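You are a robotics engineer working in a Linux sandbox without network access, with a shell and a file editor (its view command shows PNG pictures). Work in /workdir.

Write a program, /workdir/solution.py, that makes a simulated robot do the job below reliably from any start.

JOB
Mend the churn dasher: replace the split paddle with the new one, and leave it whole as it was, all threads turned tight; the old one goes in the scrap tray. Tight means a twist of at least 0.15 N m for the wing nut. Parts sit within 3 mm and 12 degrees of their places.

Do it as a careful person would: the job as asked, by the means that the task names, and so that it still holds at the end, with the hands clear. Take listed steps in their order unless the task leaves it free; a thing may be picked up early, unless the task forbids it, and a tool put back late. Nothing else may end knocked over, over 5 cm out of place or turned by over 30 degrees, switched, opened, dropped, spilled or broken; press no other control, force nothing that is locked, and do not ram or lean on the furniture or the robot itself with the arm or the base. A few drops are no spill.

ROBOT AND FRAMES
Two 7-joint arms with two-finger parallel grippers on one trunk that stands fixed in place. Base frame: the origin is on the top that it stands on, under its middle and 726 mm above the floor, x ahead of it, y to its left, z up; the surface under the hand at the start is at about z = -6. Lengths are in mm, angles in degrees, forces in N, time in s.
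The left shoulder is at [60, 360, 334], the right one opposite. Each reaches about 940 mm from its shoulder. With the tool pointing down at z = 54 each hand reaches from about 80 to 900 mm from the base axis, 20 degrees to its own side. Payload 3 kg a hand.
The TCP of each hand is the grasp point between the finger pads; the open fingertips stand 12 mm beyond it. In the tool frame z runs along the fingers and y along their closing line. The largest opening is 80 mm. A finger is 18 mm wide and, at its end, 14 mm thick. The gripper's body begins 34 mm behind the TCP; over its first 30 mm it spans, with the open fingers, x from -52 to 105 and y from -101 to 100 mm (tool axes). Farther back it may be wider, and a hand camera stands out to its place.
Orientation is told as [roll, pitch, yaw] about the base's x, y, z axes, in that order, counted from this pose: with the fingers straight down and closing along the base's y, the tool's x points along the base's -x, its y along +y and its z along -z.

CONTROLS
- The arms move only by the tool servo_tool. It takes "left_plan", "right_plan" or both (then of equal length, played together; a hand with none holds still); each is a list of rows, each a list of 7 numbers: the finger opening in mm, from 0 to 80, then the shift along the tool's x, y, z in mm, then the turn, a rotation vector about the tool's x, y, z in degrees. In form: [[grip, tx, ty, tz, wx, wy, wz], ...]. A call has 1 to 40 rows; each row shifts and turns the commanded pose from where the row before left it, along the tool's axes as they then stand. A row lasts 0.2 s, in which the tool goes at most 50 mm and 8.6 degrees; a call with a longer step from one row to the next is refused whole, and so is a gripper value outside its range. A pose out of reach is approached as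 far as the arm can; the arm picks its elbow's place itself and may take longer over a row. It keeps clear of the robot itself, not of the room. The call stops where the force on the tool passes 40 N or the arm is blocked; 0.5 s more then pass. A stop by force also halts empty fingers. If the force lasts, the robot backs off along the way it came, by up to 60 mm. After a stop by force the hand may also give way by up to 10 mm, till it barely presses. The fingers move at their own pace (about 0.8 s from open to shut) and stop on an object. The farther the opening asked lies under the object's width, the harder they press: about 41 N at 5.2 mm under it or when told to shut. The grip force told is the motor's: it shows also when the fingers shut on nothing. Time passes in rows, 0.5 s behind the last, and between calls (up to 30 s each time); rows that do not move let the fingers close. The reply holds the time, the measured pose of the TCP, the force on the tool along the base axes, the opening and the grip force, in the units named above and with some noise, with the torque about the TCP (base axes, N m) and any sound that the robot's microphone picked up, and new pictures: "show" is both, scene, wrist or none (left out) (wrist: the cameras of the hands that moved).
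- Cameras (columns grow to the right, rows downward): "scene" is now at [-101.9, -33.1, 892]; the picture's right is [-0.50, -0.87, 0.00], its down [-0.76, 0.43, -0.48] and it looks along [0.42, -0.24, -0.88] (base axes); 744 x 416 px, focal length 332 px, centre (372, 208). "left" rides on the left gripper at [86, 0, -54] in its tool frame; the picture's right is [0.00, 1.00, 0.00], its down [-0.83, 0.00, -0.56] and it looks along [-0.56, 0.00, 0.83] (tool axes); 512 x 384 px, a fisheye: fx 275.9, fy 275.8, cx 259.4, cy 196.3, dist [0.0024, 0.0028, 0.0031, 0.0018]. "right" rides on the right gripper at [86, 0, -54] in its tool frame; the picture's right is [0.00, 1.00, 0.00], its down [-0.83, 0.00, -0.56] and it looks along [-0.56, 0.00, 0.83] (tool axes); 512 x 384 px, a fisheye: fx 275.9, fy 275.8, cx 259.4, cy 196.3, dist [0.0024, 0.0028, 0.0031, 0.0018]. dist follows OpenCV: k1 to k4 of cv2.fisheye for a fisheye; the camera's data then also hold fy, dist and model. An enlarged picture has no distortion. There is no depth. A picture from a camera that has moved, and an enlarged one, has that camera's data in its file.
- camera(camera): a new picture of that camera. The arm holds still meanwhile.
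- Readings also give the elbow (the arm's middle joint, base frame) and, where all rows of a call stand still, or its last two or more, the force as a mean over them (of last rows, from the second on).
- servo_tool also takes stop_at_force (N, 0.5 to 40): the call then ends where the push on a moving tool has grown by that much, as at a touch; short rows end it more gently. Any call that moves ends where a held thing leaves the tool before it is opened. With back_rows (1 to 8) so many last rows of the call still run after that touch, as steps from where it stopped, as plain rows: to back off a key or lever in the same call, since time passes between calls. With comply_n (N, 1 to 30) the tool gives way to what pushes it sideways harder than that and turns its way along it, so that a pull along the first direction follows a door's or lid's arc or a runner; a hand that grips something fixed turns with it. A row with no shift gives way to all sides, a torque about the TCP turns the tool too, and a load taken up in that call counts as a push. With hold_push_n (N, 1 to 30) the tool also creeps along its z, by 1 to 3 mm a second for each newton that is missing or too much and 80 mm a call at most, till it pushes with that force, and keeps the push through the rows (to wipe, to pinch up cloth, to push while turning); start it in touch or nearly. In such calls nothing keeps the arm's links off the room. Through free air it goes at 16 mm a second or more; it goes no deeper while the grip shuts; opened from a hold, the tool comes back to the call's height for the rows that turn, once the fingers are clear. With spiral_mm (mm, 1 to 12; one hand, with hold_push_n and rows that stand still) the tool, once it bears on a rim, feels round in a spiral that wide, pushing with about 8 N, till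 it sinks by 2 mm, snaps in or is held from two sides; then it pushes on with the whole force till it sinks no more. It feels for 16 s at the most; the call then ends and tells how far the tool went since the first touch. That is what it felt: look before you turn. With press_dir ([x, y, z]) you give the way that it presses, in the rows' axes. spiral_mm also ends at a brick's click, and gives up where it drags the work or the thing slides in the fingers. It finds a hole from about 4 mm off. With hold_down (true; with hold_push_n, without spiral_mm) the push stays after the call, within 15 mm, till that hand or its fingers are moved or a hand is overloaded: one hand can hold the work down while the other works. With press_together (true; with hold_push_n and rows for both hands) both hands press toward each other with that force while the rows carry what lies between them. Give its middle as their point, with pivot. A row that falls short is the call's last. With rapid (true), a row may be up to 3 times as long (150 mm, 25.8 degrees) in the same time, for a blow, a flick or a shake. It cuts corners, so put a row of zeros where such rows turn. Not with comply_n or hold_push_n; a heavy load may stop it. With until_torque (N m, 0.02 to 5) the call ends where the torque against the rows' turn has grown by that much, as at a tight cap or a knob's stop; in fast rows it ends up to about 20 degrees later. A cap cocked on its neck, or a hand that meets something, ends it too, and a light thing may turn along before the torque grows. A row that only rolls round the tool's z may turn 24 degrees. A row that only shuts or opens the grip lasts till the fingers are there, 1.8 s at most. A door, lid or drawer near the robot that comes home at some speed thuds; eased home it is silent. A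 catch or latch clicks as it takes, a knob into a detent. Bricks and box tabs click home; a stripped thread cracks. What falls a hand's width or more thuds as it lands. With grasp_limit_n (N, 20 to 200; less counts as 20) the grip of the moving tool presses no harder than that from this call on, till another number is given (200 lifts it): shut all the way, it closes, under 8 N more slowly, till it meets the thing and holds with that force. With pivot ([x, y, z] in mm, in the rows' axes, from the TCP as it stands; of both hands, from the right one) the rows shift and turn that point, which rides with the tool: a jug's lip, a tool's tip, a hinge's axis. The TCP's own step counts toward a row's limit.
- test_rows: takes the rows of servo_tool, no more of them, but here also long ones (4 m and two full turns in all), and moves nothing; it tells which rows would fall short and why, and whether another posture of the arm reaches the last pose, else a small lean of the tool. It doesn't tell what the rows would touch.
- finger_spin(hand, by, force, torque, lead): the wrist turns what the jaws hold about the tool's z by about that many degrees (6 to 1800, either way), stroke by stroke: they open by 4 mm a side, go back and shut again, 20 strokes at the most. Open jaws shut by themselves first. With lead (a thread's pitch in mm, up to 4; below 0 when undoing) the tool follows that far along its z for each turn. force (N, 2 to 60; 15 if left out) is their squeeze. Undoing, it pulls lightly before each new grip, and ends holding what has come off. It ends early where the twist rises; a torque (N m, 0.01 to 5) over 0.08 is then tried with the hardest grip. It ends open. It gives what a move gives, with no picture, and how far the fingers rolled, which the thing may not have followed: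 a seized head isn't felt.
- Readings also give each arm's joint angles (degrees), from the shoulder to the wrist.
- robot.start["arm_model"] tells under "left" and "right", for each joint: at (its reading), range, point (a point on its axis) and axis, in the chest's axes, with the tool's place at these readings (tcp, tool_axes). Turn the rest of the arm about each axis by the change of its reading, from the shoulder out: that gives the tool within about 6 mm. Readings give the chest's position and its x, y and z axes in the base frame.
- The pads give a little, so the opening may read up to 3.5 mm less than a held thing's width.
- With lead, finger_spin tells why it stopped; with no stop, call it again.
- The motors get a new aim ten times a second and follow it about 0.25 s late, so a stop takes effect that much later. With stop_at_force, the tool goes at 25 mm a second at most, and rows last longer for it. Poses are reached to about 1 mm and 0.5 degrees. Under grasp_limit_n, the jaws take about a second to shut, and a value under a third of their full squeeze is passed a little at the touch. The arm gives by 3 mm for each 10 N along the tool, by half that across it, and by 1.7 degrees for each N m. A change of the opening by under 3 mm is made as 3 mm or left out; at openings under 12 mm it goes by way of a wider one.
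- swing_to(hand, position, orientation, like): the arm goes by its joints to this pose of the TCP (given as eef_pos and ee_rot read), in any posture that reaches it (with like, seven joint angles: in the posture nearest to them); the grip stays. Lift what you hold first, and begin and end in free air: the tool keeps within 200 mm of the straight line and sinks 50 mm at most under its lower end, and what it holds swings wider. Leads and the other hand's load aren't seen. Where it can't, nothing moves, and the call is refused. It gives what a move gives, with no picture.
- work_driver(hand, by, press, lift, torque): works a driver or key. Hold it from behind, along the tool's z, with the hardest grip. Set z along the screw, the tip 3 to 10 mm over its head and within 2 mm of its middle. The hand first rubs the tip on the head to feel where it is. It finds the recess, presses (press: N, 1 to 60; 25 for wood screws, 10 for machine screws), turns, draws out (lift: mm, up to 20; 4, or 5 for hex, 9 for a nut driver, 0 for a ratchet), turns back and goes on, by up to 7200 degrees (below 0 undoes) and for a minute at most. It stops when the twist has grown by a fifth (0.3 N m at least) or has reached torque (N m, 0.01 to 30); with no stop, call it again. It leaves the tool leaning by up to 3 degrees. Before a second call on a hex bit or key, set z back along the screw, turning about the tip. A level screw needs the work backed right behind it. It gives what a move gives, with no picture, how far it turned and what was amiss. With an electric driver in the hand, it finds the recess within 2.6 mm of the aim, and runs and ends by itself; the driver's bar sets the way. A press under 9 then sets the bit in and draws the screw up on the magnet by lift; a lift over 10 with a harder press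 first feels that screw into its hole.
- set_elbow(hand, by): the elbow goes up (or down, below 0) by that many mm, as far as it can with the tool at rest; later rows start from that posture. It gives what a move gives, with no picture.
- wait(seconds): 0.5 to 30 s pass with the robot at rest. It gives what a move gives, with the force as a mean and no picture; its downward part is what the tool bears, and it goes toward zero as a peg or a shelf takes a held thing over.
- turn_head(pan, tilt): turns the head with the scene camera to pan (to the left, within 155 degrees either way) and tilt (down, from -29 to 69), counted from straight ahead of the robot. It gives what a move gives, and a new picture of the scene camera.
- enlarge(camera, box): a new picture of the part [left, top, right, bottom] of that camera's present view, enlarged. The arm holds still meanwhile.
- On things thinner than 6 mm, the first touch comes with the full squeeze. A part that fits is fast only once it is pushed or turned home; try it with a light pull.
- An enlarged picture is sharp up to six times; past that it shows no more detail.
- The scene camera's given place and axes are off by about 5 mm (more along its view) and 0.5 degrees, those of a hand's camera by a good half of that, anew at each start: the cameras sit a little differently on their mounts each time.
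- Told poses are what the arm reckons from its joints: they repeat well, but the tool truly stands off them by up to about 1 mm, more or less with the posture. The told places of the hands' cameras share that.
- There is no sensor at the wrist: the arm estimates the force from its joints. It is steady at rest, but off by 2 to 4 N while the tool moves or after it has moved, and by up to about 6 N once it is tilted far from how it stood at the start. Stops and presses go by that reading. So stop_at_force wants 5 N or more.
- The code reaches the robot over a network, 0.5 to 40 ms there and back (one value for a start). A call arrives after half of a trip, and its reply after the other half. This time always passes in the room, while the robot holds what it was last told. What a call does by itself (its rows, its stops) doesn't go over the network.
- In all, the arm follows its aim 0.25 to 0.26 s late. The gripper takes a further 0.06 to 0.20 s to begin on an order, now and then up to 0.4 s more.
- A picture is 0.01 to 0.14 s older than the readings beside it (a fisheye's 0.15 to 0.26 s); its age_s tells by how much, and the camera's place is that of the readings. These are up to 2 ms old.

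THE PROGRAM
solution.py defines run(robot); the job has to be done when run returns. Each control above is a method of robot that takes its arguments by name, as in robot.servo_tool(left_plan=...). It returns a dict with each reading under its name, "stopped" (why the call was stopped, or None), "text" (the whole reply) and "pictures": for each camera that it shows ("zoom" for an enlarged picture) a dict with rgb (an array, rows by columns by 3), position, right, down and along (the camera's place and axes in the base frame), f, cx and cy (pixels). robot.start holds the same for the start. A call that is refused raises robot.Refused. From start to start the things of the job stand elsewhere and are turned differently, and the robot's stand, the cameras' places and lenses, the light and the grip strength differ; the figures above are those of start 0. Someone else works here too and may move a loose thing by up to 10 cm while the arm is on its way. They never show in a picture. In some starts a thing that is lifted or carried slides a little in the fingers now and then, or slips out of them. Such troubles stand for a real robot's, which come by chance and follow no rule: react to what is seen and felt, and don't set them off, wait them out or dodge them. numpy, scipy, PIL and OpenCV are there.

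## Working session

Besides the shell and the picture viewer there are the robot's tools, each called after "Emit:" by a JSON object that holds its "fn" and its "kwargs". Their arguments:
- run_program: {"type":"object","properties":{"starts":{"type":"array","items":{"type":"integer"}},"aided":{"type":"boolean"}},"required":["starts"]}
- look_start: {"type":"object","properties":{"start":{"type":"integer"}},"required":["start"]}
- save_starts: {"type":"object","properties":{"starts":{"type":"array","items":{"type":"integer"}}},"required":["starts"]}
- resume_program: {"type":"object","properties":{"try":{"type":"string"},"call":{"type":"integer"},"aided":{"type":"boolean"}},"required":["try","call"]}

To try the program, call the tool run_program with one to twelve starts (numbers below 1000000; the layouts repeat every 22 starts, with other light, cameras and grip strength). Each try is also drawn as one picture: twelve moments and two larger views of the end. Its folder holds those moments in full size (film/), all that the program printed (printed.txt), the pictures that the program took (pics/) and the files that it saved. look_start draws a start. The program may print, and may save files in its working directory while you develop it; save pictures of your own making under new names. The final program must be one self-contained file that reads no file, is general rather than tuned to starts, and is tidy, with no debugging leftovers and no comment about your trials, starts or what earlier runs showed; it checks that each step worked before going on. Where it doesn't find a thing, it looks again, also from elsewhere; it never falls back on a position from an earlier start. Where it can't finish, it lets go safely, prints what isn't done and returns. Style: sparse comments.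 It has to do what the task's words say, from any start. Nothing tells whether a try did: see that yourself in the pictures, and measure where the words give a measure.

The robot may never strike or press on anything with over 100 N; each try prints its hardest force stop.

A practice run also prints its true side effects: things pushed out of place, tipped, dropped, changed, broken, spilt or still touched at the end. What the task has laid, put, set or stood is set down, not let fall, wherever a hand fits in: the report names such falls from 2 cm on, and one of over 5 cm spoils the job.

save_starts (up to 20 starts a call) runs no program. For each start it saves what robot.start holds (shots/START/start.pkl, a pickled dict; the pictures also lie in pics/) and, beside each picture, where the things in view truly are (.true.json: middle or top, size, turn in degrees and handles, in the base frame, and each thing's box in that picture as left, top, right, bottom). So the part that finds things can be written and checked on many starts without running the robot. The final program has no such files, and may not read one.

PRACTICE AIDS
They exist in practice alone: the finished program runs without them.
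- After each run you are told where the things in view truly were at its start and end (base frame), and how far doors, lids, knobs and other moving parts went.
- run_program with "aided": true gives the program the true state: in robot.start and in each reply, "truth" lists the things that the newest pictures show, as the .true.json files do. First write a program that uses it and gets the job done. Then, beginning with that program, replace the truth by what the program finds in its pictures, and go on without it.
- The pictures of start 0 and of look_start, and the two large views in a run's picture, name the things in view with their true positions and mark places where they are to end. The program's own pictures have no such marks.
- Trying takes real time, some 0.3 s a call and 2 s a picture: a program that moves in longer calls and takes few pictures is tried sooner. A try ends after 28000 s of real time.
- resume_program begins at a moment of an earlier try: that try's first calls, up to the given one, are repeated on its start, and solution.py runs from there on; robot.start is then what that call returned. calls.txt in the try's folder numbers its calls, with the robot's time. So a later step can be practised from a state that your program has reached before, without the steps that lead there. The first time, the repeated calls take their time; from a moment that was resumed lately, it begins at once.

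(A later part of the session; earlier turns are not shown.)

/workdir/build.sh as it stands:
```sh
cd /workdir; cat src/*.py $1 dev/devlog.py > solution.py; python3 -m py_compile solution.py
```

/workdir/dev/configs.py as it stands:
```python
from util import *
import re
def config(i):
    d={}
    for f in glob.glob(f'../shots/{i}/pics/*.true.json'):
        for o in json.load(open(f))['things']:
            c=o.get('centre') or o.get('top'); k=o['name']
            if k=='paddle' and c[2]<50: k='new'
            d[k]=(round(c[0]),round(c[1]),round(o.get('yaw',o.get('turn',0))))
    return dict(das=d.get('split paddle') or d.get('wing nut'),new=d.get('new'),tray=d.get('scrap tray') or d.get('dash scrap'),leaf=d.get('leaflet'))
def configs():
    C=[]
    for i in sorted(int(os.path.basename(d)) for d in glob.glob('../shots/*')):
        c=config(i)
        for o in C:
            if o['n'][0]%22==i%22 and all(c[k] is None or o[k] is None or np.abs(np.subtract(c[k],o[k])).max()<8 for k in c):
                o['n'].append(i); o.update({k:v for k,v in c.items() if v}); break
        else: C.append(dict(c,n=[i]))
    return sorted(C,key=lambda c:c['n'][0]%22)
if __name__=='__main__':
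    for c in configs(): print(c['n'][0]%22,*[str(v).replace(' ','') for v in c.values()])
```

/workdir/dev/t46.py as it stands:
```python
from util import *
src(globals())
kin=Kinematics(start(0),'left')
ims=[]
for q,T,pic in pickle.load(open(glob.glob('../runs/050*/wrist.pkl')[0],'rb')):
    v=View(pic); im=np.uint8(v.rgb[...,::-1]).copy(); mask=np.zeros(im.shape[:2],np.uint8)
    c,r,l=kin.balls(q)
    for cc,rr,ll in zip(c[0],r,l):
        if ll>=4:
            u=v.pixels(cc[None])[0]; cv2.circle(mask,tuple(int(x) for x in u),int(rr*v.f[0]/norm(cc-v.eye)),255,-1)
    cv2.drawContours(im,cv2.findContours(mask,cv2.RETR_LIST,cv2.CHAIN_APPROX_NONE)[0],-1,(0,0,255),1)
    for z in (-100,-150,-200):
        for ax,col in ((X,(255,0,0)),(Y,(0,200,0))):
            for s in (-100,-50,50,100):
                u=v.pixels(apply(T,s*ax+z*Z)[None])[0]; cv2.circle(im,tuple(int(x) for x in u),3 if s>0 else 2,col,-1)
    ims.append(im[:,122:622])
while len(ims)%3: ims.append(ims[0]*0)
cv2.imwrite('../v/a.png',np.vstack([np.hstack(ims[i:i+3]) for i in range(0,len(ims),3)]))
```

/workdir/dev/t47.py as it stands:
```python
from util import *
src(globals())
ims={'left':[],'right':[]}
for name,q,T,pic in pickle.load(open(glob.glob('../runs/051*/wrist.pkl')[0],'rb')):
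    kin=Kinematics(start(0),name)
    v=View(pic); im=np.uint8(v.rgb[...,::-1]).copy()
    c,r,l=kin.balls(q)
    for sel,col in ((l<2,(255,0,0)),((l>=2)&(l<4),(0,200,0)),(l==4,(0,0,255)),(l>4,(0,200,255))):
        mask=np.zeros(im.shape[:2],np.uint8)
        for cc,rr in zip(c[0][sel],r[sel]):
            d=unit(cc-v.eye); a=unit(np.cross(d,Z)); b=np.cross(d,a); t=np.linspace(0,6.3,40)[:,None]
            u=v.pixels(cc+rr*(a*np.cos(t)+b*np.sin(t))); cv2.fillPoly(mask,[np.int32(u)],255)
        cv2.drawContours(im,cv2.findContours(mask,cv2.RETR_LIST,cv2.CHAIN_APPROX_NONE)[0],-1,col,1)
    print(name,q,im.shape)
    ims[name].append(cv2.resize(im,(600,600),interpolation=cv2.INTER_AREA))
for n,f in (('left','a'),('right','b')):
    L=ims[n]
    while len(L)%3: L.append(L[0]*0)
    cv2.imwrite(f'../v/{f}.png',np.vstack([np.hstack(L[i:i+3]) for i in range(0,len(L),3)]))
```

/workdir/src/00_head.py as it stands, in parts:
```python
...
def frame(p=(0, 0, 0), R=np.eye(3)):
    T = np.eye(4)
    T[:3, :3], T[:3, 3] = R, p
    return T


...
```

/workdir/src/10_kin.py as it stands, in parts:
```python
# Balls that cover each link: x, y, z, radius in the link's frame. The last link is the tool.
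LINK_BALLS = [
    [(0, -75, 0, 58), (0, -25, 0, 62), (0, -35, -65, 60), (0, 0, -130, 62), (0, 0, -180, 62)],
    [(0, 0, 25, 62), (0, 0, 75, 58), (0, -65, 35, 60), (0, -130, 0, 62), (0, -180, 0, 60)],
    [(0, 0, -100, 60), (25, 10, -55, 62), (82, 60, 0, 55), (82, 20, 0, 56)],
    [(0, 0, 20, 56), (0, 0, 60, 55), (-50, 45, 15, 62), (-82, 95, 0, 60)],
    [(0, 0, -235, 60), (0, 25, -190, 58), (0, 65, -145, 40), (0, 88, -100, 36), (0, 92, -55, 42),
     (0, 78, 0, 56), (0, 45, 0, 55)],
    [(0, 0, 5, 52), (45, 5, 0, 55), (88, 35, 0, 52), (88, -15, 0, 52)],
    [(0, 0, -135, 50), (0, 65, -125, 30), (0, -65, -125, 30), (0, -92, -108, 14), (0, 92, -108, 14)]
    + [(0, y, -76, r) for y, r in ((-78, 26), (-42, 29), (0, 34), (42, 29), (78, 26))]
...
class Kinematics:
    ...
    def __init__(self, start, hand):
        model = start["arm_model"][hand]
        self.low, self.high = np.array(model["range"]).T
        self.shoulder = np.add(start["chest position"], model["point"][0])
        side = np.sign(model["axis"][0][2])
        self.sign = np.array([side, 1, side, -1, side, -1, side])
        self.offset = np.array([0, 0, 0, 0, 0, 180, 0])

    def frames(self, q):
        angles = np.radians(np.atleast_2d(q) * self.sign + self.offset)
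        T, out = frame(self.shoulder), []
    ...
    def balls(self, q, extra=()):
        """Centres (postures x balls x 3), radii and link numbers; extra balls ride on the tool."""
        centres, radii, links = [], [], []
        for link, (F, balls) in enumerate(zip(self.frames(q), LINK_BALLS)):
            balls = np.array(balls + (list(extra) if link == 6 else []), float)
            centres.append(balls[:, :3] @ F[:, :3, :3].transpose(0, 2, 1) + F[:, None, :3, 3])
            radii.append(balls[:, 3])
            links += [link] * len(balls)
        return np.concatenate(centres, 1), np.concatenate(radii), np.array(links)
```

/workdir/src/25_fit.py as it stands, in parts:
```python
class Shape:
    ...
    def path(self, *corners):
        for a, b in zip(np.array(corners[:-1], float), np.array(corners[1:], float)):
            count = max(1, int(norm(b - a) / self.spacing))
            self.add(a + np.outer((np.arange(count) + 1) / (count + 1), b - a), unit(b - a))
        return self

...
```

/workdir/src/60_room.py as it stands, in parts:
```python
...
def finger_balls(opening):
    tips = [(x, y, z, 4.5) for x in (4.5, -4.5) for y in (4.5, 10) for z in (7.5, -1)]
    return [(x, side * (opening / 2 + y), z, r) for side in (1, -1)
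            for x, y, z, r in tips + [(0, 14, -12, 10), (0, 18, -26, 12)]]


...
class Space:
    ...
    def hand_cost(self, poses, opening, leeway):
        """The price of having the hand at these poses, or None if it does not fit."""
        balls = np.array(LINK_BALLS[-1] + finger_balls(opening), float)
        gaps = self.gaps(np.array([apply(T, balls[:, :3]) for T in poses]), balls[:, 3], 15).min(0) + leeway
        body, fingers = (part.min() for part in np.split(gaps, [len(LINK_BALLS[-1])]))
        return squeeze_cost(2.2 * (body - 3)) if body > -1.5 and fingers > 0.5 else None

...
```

View /workdir/v/a.png

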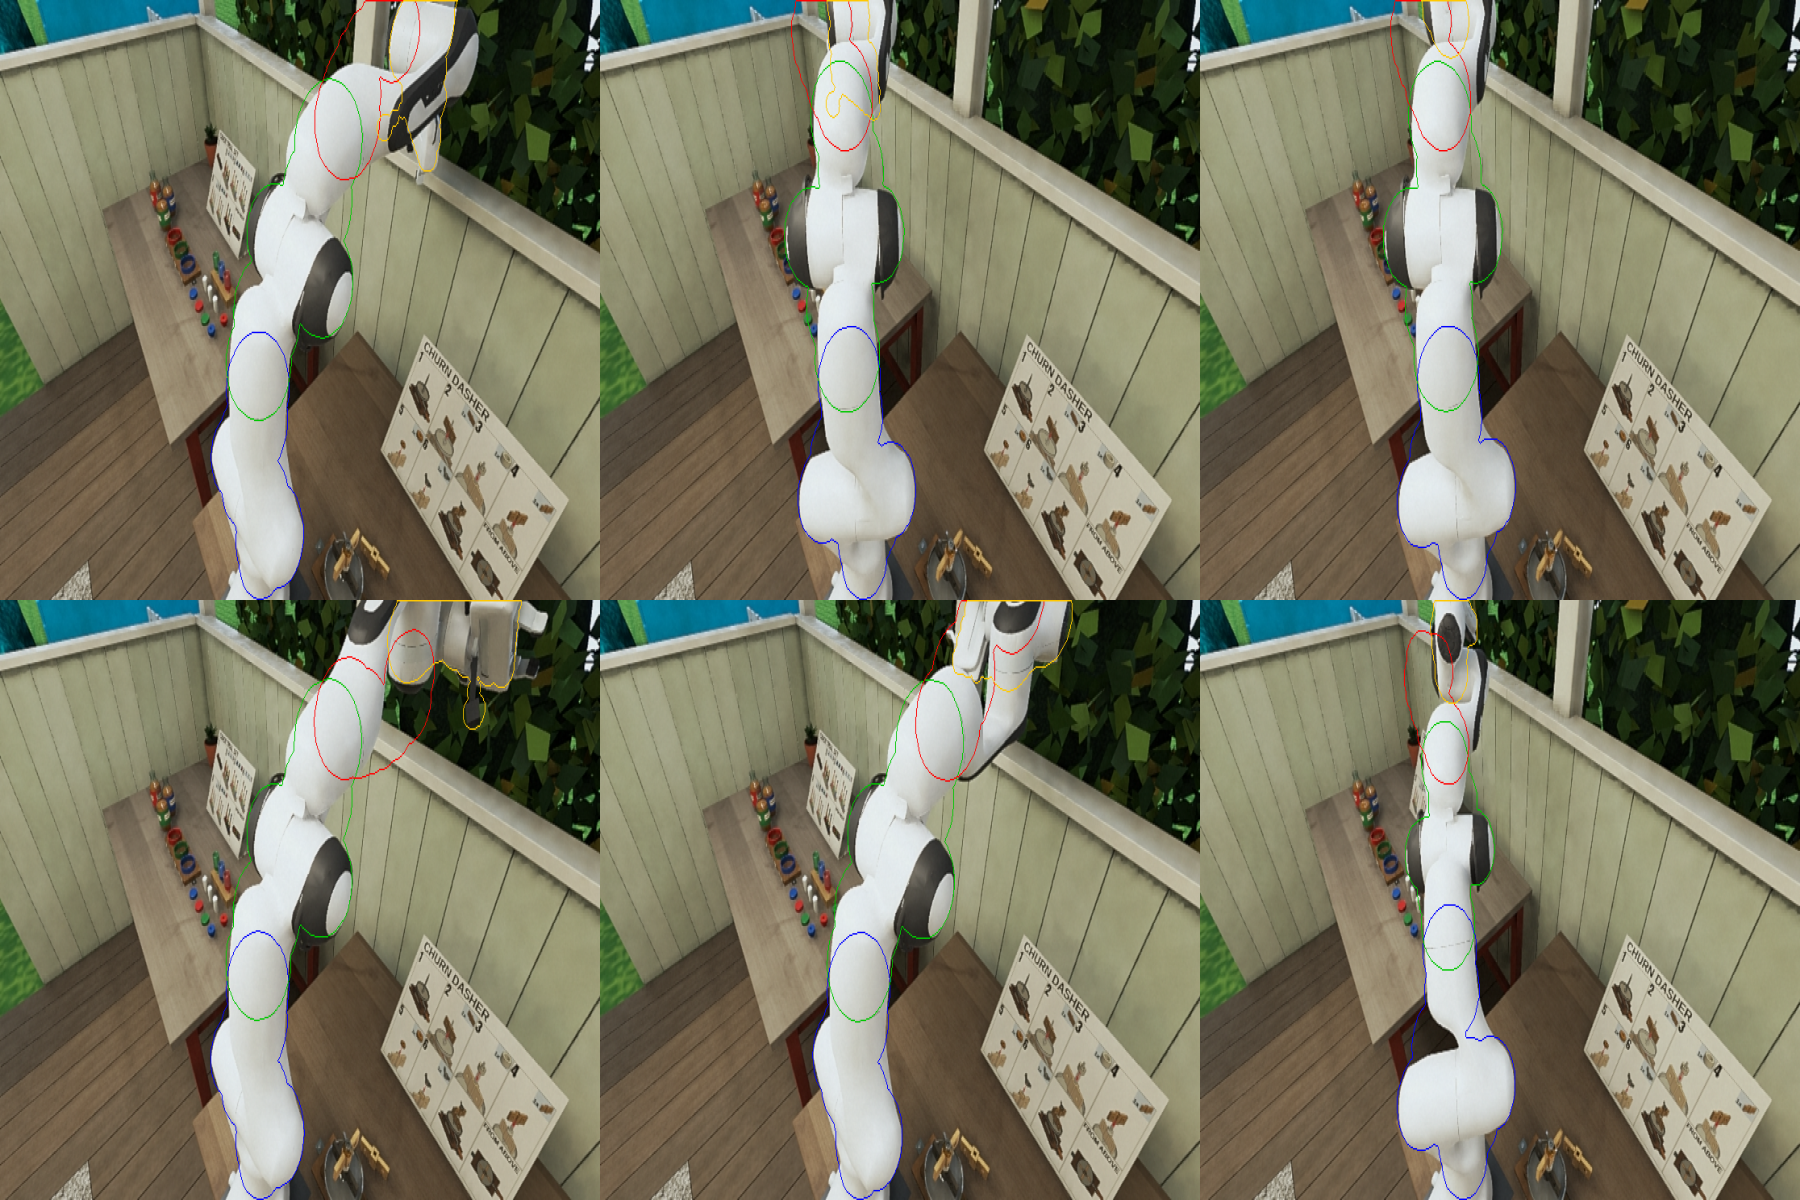

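View /workdir/v/b.png

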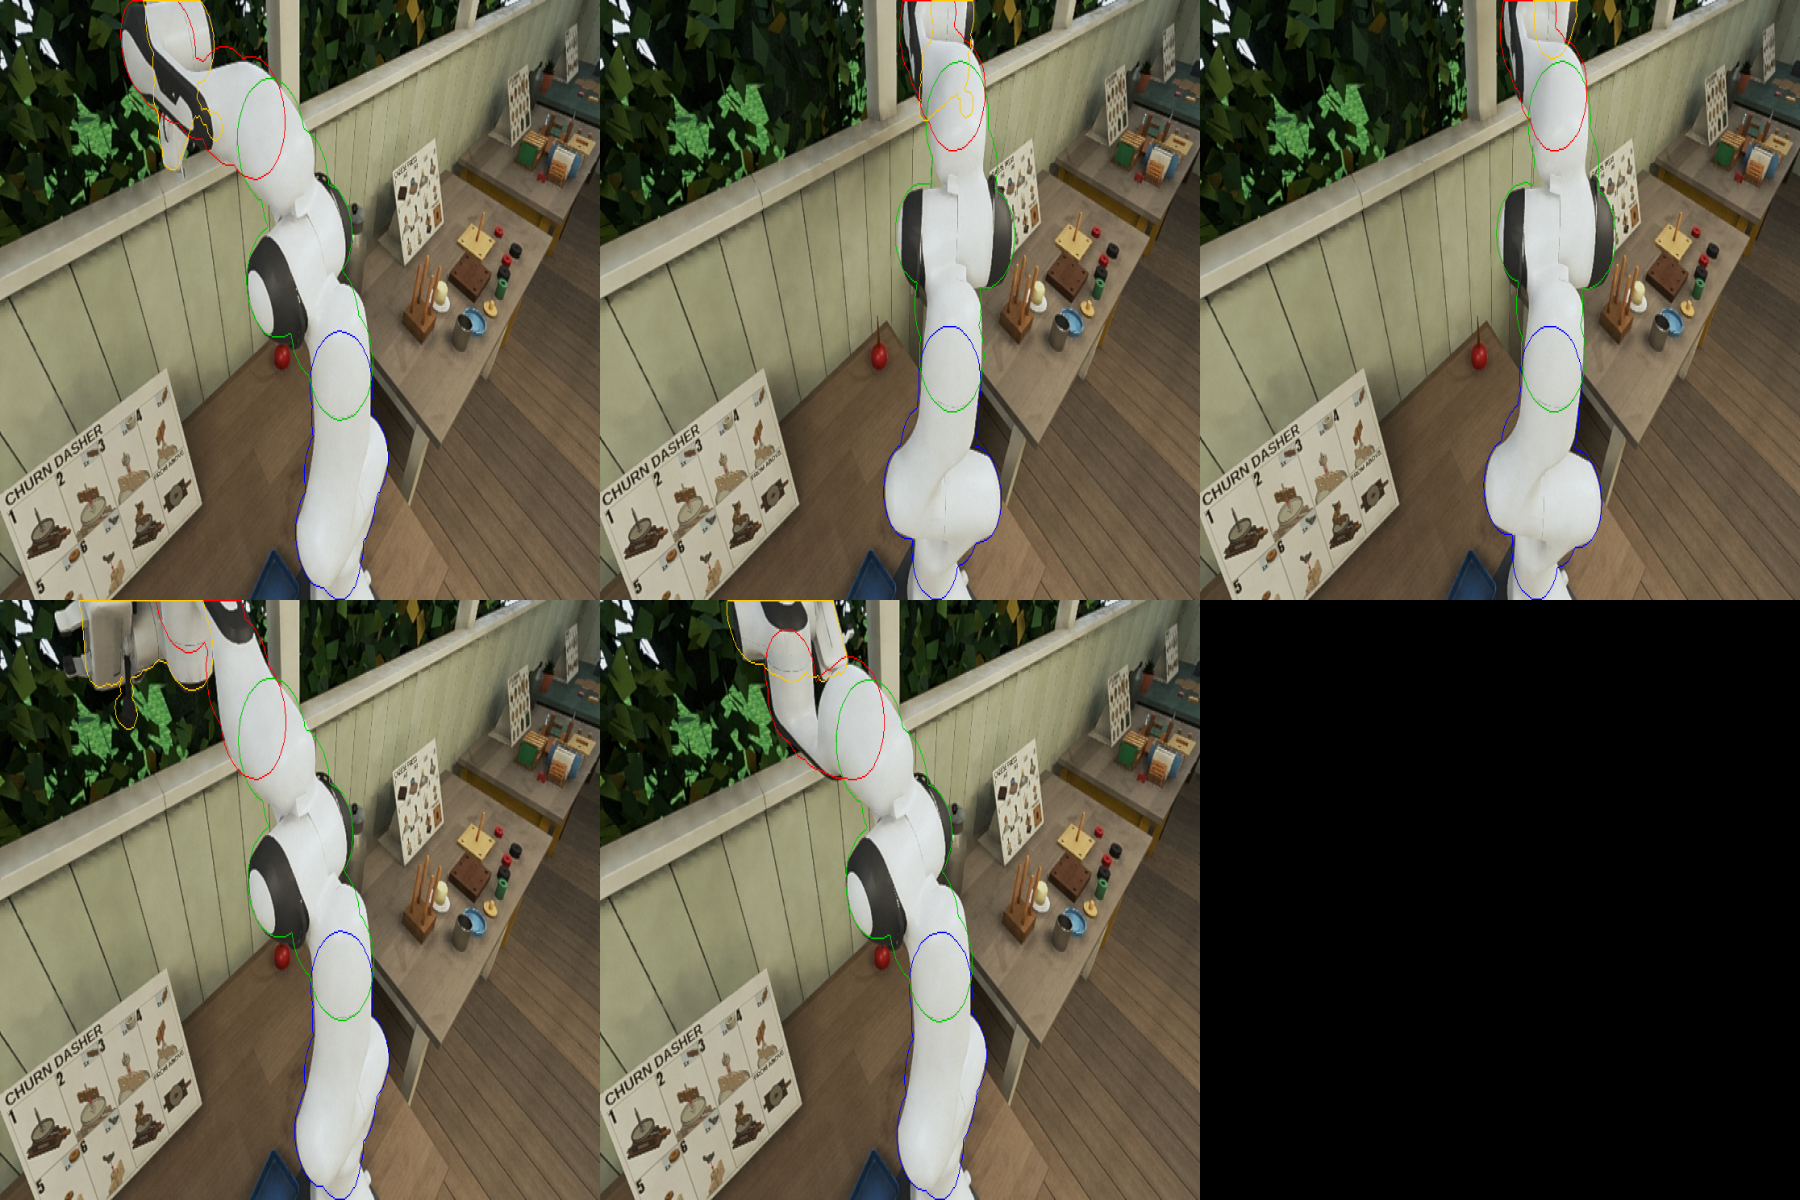

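```bash
cd /workdir; python3 - <<'EOF'
import sys; sys.path.insert(0,'dev'); from ed import *
sub('10_kin',
("# Balls that cover each link: x, y, z, radius in the link's frame. The last link is the tool.",
 "# Balls that cover each link of the right arm, the tool last: x, y, z, radius. The left arm is its mirror image."),
("[(0, 0, -135, 50), (0, 65, -125, 30), (0, -65, -125, 30), (0, -92, -108, 14), (0, 92, -108, 14)]",
 "[(0, 0, -135, 50), (0, -65, -125, 30), (0, -92, -108, 14)]"),
("""        self.offset = np.array([0, 0, 0, 0, 0, 180, 0])
""","""        self.offset = np.array([0, 0, 0, 0, 0, 180, 0])
        self.covers = [np.multiply(balls, (1, 1, side, 1) if link % 2 else (1, side, 1, 1))
                       for link, balls in enumerate(LINK_BALLS)]
"""),
("""enumerate(zip(self.frames(q), LINK_BALLS)):
            balls = np.array(balls + (list(extra) if link == 6 else []), float)
""","""enumerate(zip(self.frames(q), self.covers)):
            balls = np.array([*balls, *extra]) if link == 6 else balls
"""))
sub('60_room',("balls = np.array(LINK_BALLS[-1] + finger_balls(opening), float)","balls = np.array([*self.kin.covers[-1], *finger_balls(opening)])"))
EOF
cd dev; python3 t47.py >/dev/null; python3 t46.py; cp ../v/a.png ../v/b.png; python3 t47.py > /dev/null; cp ../v/a.png ../v/c.png; python3 t46.py; cat sim2.py | head -80
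```

```text
# offline dry run of the planner on worlds built from the true places
from sim import *
import sim
from configs import configs
g=vars(sim)
DZ=float(os.environ.get('DZ',-5))
def world2(n):
    if n==28 or n in range(22,44) : return world0(sorted(glob.glob(f'../runs/*_start{n}/survey.pkl'))[-1][:-11])
    c=[c for c in configs() if n in c['n']][0]
    m=n%22+22
    if m==28: m=22
    b=world0(sorted(glob.glob(f'../runs/*_start{m}/survey.pkl'))[-1][:-11])
    S=frame((*c['das'][:2],DZ),turn(Z,c['das'][2])); old=b.stand.pose.copy()
    if abs(wrap(heading(old[:3,0])-c['das'][2]))>90: S=S@frame(R=turn(Z,180))
    M=S@inverse(old)
    b.put_dasher(S)
    b.new.pose=frame((*c['new'][:2],DZ),turn(Z,c['new'][2])); b.tray.pose=frame((*c['tray'][:2],DZ),turn(Z,c['tray'][2]))
    b.leaflets=[M@T for T in b.leaflets]
    if n%22==6: b.leaflets=[frame((*c['leaf'][:2],0),turn(Z,c['leaf'][2]))]
    b.walls=placed(M,b.walls); b.spots[:,:2]=apply(M,b.spots*(1,1,0))[:,:2]
    b.choose_rests()
    for a in b.arms: a.q=a.rest.copy()
    return b
world0=sim.world
if __name__=='__main__':
    sim.world=lambda d: world2(int(d[5:]))
    for n in sys.argv[1:]:
        try: dry('start'+n)
        except Exception as e: print(n,'EXC',repr(e))
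```

View /workdir/v/a.png

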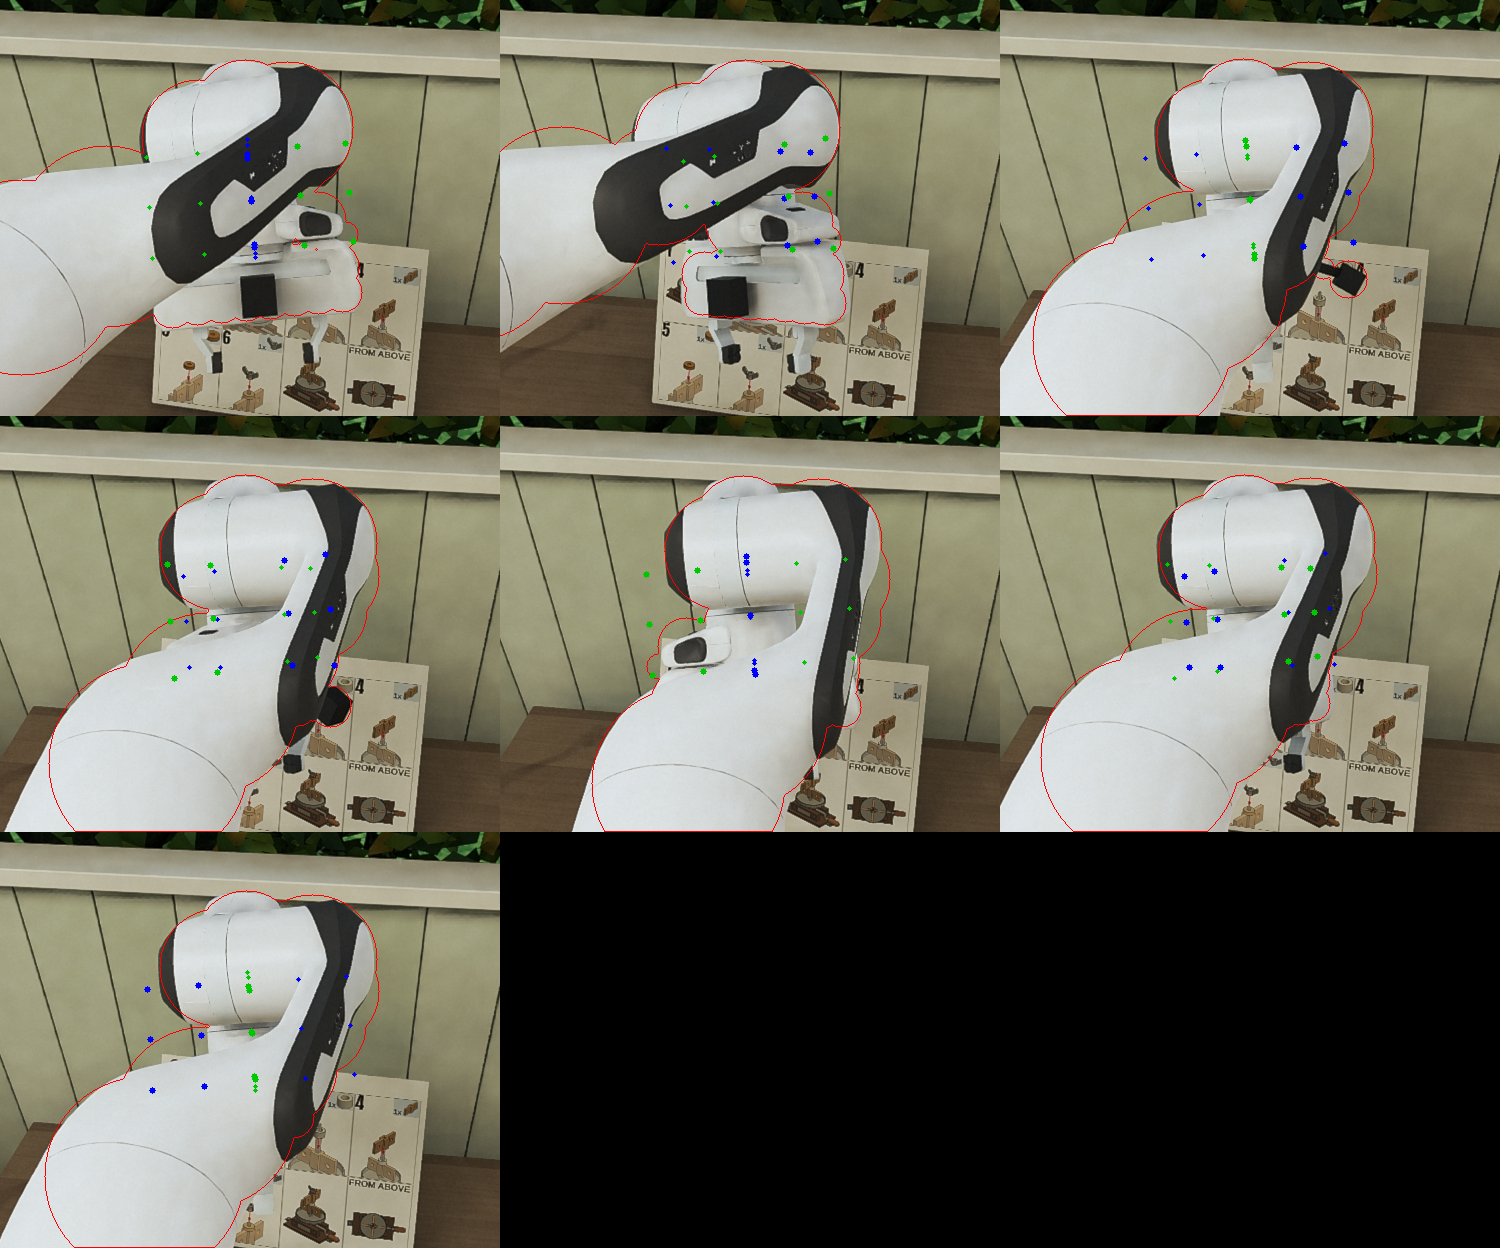

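```bash
cd /workdir; python3 - <<'EOF'
import sys; sys.path.insert(0,'dev'); from ed import *
sub('10_kin',("""    [(0, 0, -235, 60), (0, 25, -190, 58), (0, 65, -145, 40), (0, 88, -100, 36), (0, 92, -55, 42),
     (0, 78, 0, 56), (0, 45, 0, 55)],""","""    [(0, 0, -235, 60), (0, 25, -190, 56), (0, 58, -192, 32), (0, 68, -145, 40), (0, 86, -100, 36), (0, 90, -55, 42),
     (0, 78, 0, 56), (0, 45, 0, 55)],"""))
EOF
cd dev; cat sim.py; python3 -c "
from configs import configs
print([c['n'] for c in configs()])"
```

```text
# offline dry run of the planner on surveyed worlds
from util import *
src(globals())
class R: pass
def world(d,move=None):
    D=pickle.load(open(d+'/survey.pkl','rb')); r=R(); r.start=start(0); b=Bench(r)
    P=D['poses']
    if len(P)==9: b.leaflets=[P[2]]; P=P[:2]+P[3:]
    else: b.leaflets=D['leaflets']
    for t,p in zip(b.things,P): t.pose=p
    b.walls,b.spots=D['walls'],D['spots']; b.spots[:,2]=np.maximum(b.spots[:,2],0)/40
    for a in b.arms: a.q=a.rest.copy()
    off=np.r_[D['truth']['split paddle']['centre'][:2],0]-b.stand.pose[:3,3]
    for t in b.things: t.pose=shifted(t.pose,off)
    b.choose_rests()
    return b
def travel(b,arm,q,extra):
    other=b.arms[arm is b.arms[0]]; n=''
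    if np.abs(other.q-other.rest).max()>5:
        n='r%d'%len(Route(b.space(other,resting=False),other.q,other.rest,finger_balls(50)).postures()); other.q=other.rest
    p=Route(b.space(arm),arm.q,q,extra).postures(); L=np.abs(np.diff([arm.q]+p,axis=0)).max(1).sum(); arm.q=q
    return '%s%d/%d'%(n and n+'+',len(p),L)
def retry(b,f,out): return f()
def rests(bench):
    costs = {}
    for shrug in range(-30,31,5):
        bench.choose_rests(shrug)
        costs[shrug] = Planner(bench, bench.nut).at_nut().cost + abs(shrug) / 30
    if os.environ.get('V'): print({k:round(v,1) for k,v in costs.items()})
    bench.choose_rests(min(costs, key=costs.get))
def carry(b,part0,targets,out):
    for _ in range(8):
        P=Planner(b,part0); p=P.toward(targets) or P.make_room(); part=p.part
        a=travel(b,p.arm,p.pick,finger_balls(p.grasp.opening)); part.pose=None
        if part in b.stack: b.stack.remove(part)
        c=travel(b,p.arm,p.place,finger_balls(p.grasp.width)+load_balls(part,inverse(p.grasp.T))); part.pose=p.target
        out.append('%s %s%d %.0f (%s %s)'%(part.name[:5],p.arm.name[0],np.degrees(np.arccos(np.clip(-p.grasp.T[2,2],-1,1))).round(),p.cost,a,c))
        if any(p.target is t for _,t in targets): return
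def dry(d):
    t0=time.time(); b=world(d); b.keep_clear(b.new.centre(),150,float(os.environ.get('KC',1.5))); rests(b); out=[str([int(a.rest[0]) for a in b.arms])]
    try:
        p=retry(b,lambda:Planner(b,b.nut).at_nut(),out); b.nut.pose=p.source
        while b.stack: part=b.stack[-1]; carry(b,part,b.in_tray(part) if part is b.old else b.parking(part),out)
        for part in b.whole:
            carry(b,part,[(0,b.stand.pose@part.seat@T) for T in part.turns],out); b.stack.append(part)
    except (Trouble,Setback) as e: out.append('FAIL '+str(e))
    print(d.split('start')[1],'%.0fs'%(time.time()-t0),' | '.join(out),flush=True)
if __name__=='__main__':
    for n in sys.argv[1:]: dry(sorted(glob.glob(f'../runs/*_start{n}/survey.pkl'))[-1][:-11])
[[0, 110, 132, 154, 176], [1, 111, 133, 155, 177], [2, 112, 134, 156, 178], [3, 113, 135, 157, 179], [4, 158], [114, 136], [5, 115, 137, 159], [6, 116, 138], [160], [7, 117, 139, 161], [8, 118], [140, 162], [9, 119, 141, 163], [10], [120, 142, 164], [11, 121, 143, 165], [12, 100, 144, 166], [122], [13, 101, 123, 145, 167], [14, 102, 124, 146, 168], [15, 103, 125, 147, 169], [16, 104, 126, 148, 170], [17, 105, 127, 149, 171], [18, 106, 128, 150, 172], [19, 151, 173], [107, 129], [20, 108, 130, 152, 174], [21, 109, 131, 153, 175]]
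```

```bash
cd /workdir/dev; export OMP_NUM_THREADS=1 OPENBLAS_NUM_THREADS=1; (timeout 560 python3 sim2.py 0 1 2 3 4 114 5 7 8 140 9 10 120 > /tmp/s1.txt 2>&1 &  timeout 560 python3 sim2.py 11 12 122 13 14 15 16 17 18 19 107 20 21 6 > /tmp/s2.txt 2>&1; wait); cat /tmp/s1.txt /tmp/s2.txt | sed 's/ ([^)]*)//g'
```

```text
0 33s [24, 24] | wing  l0 9 | brass l45 8 | upper l25 8 | space l45 9 | split r25 11 | new p l25 8 | space l45 6 | upper l25 6 | brass r45 7 | wing  l0 9
1 22s [24, 24] | wing  r0 5 | brass r45 6 | upper r0 6 | space r45 8 | split l40 11 | new p r0 14 | space r45 6 | upper r0 4 | brass r45 5 | wing  r0 4
2 33s [83, 24] | wing  r0 14 | brass r45 6 | upper r40 7 | space r45 7 | split l25 9 | split r45 8 | new p l45 8 | space r45 7 | upper r40 5 | brass r45 4 | wing  r0 11
3 20s [82, 24] | wing  l0 8 | brass l45 4 | upper l40 6 | space l45 6 | split l25 7 | new p l25 8 | space l45 4 | upper l40 4 | brass l45 4 | wing  l0 5
4 19s [24, 68] | wing  l0 13 | brass l45 7 | upper l45 7 | space l45 7 | split l45 8 | new p l25 7 | space l45 4 | upper l40 4 | brass l45 5 | wing  l0 10
114 21s [24, 24] | wing  l0 7 | brass l45 6 | upper l40 7 | space l45 6 | split l25 6 | new p l25 6 | space l45 4 | upper l40 5 | brass l45 4 | wing  l0 5
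5 30s [24, 24] | wing  r0 4 | brass r45 4 | upper r40 4 | space r45 5 | split r25 8 | new p l25 13 | space l45 5 | upper l40 4 | brass l45 4 | wing  r0 5
7 23s [24, 24] | wing  r0 5 | brass r45 7 | upper l45 7 | space l45 8 | split r0 14 | new p r0 9 | space r45 6 | upper l45 7 | brass l45 5 | wing  r0 6
8 27s [84, 24] | wing  l0 17 | brass l45 5 | upper l40 7 | space l45 8 | split l40 8 | split r0 6 | new p l40 6 | space l45 6 | upper l40 5 | brass l45 4 | wing  l0 14
140 58s [3, 24] | wing  r0 19 | brass r45 7 | upper l45 8 | space l45 8 | split r0 29 | new p r0 23 | space r45 6 | upper l45 7 | brass r45 6 | wing  r0 19
9 22s [24, 24] | wing  r0 4 | brass r45 5 | upper r40 5 | space r45 6 | split r25 9 | new p r25 5 | space r45 5 | upper r40 4 | brass r45 4 | wing  r0 3
10 26s [24, 24] | wing  l0 5 | brass l45 5 | upper l40 5 | space l45 6 | split l45 7 | new p l25 7 | space l45 4 | upper l40 4 | brass l45 4 | wing  l0 4
120 25s [24, 66] | wing  l0 8 | brass l45 6 | upper l40 6 | space l45 7 | split r25 8 | new p r25 7 | space l45 6 | upper l40 4 | brass l45 4 | wing  l0 6
11 29s [24, 24] | wing  r0 4 | brass r45 4 | upper r25 4 | space r45 5 | split r25 7 | new p r0 11 | space r45 4 | upper r25 3 | brass r45 3 | wing  r0 3
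12 23s [24, 24] | wing  r0 4 | brass r45 5 | upper r40 5 | space r45 5 | split r45 9 | new p r45 6 | space r45 4 | upper r25 4 | brass r45 3 | wing  r0 3
122 44s [24, 24] | wing  r0 5 | brass r45 5 | upper r25 5 | space r45 6 | split r0 19 | new p r0 16 | space r45 6 | upper r25 4 | brass r45 3 | wing  r0 5
13 27s [24, 24] | wing  r0 5 | brass r45 5 | upper r25 6 | space r45 7 | split r40 9 | new p r40 5 | space r45 7 | upper r25 4 | brass r45 4 | wing  r0 4
14 21s [24, 66] | wing  l0 8 | brass l45 6 | upper l40 8 | space l45 7 | split r25 8 | new p r0 9 | space l45 6 | upper l25 5 | brass l45 4 | wing  l0 6
15 29s [81, 24] | wing  l0 11 | brass l45 6 | upper l40 7 | space l45 7 | split l25 6 | new p l45 5 | space l45 4 | upper l40 5 | brass l45 4 | wing  l0 9
16 23s [24, 24] | wing  r0 5 | brass r45 5 | upper r25 5 | space r45 6 | split r45 10 | new p l40 7 | space r45 6 | upper r25 4 | brass r45 3 | wing  r0 4
17 22s [82, 24] | wing  l0 11 | brass l45 5 | upper l40 6 | space l45 6 | split l25 7 | new p l40 4 | space l45 5 | upper l40 5 | brass l45 4 | wing  l0 10
18 29s [83, 24] | wing  r0 13 | brass r45 6 | upper r25 7 | space r45 7 | split l45 10 | new p l25 6 | space l45 4 | upper l25 5 | brass l45 4 | wing  l0 11
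19 31s [24, 24] | wing  r0 5 | brass r45 5 | upper r40 5 | space r45 5 | split r40 10 | new p l25 9 | space l45 5 | upper l40 5 | brass l45 4 | wing  r0 5
107 27s [24, 24] | wing  r0 4 | brass r45 5 | upper r40 5 | space r45 6 | split r45 8 | new p r60 11 | new p r45 6 | space r45 4 | upper r40 4 | brass r45 4 | wing  r0 3
20 29s [24, 24] | wing  r0 5 | brass r45 6 | upper r25 5 | space r45 6 | split r25 8 | new p r40 5 | space r45 5 | upper r25 4 | brass r45 4 | wing  r0 4
21 20s [24, 87] | wing  l0 7 | brass l45 6 | upper l40 6 | space l45 8 | split r25 14 | new p r40 11 | space r45 5 | upper l40 5 | brass l45 4 | wing  l0 4
6 37s [85, 24] | wing  l0 23 | brass l45 8 | upper r25 10 | space r45 9 | split l25 8 | new p l25 12 | space r45 8 | upper r25 6 | brass r45 6 | wing  l0 20
```

```bash
cd /workdir; sh build.sh
```

```text
(no output)
```

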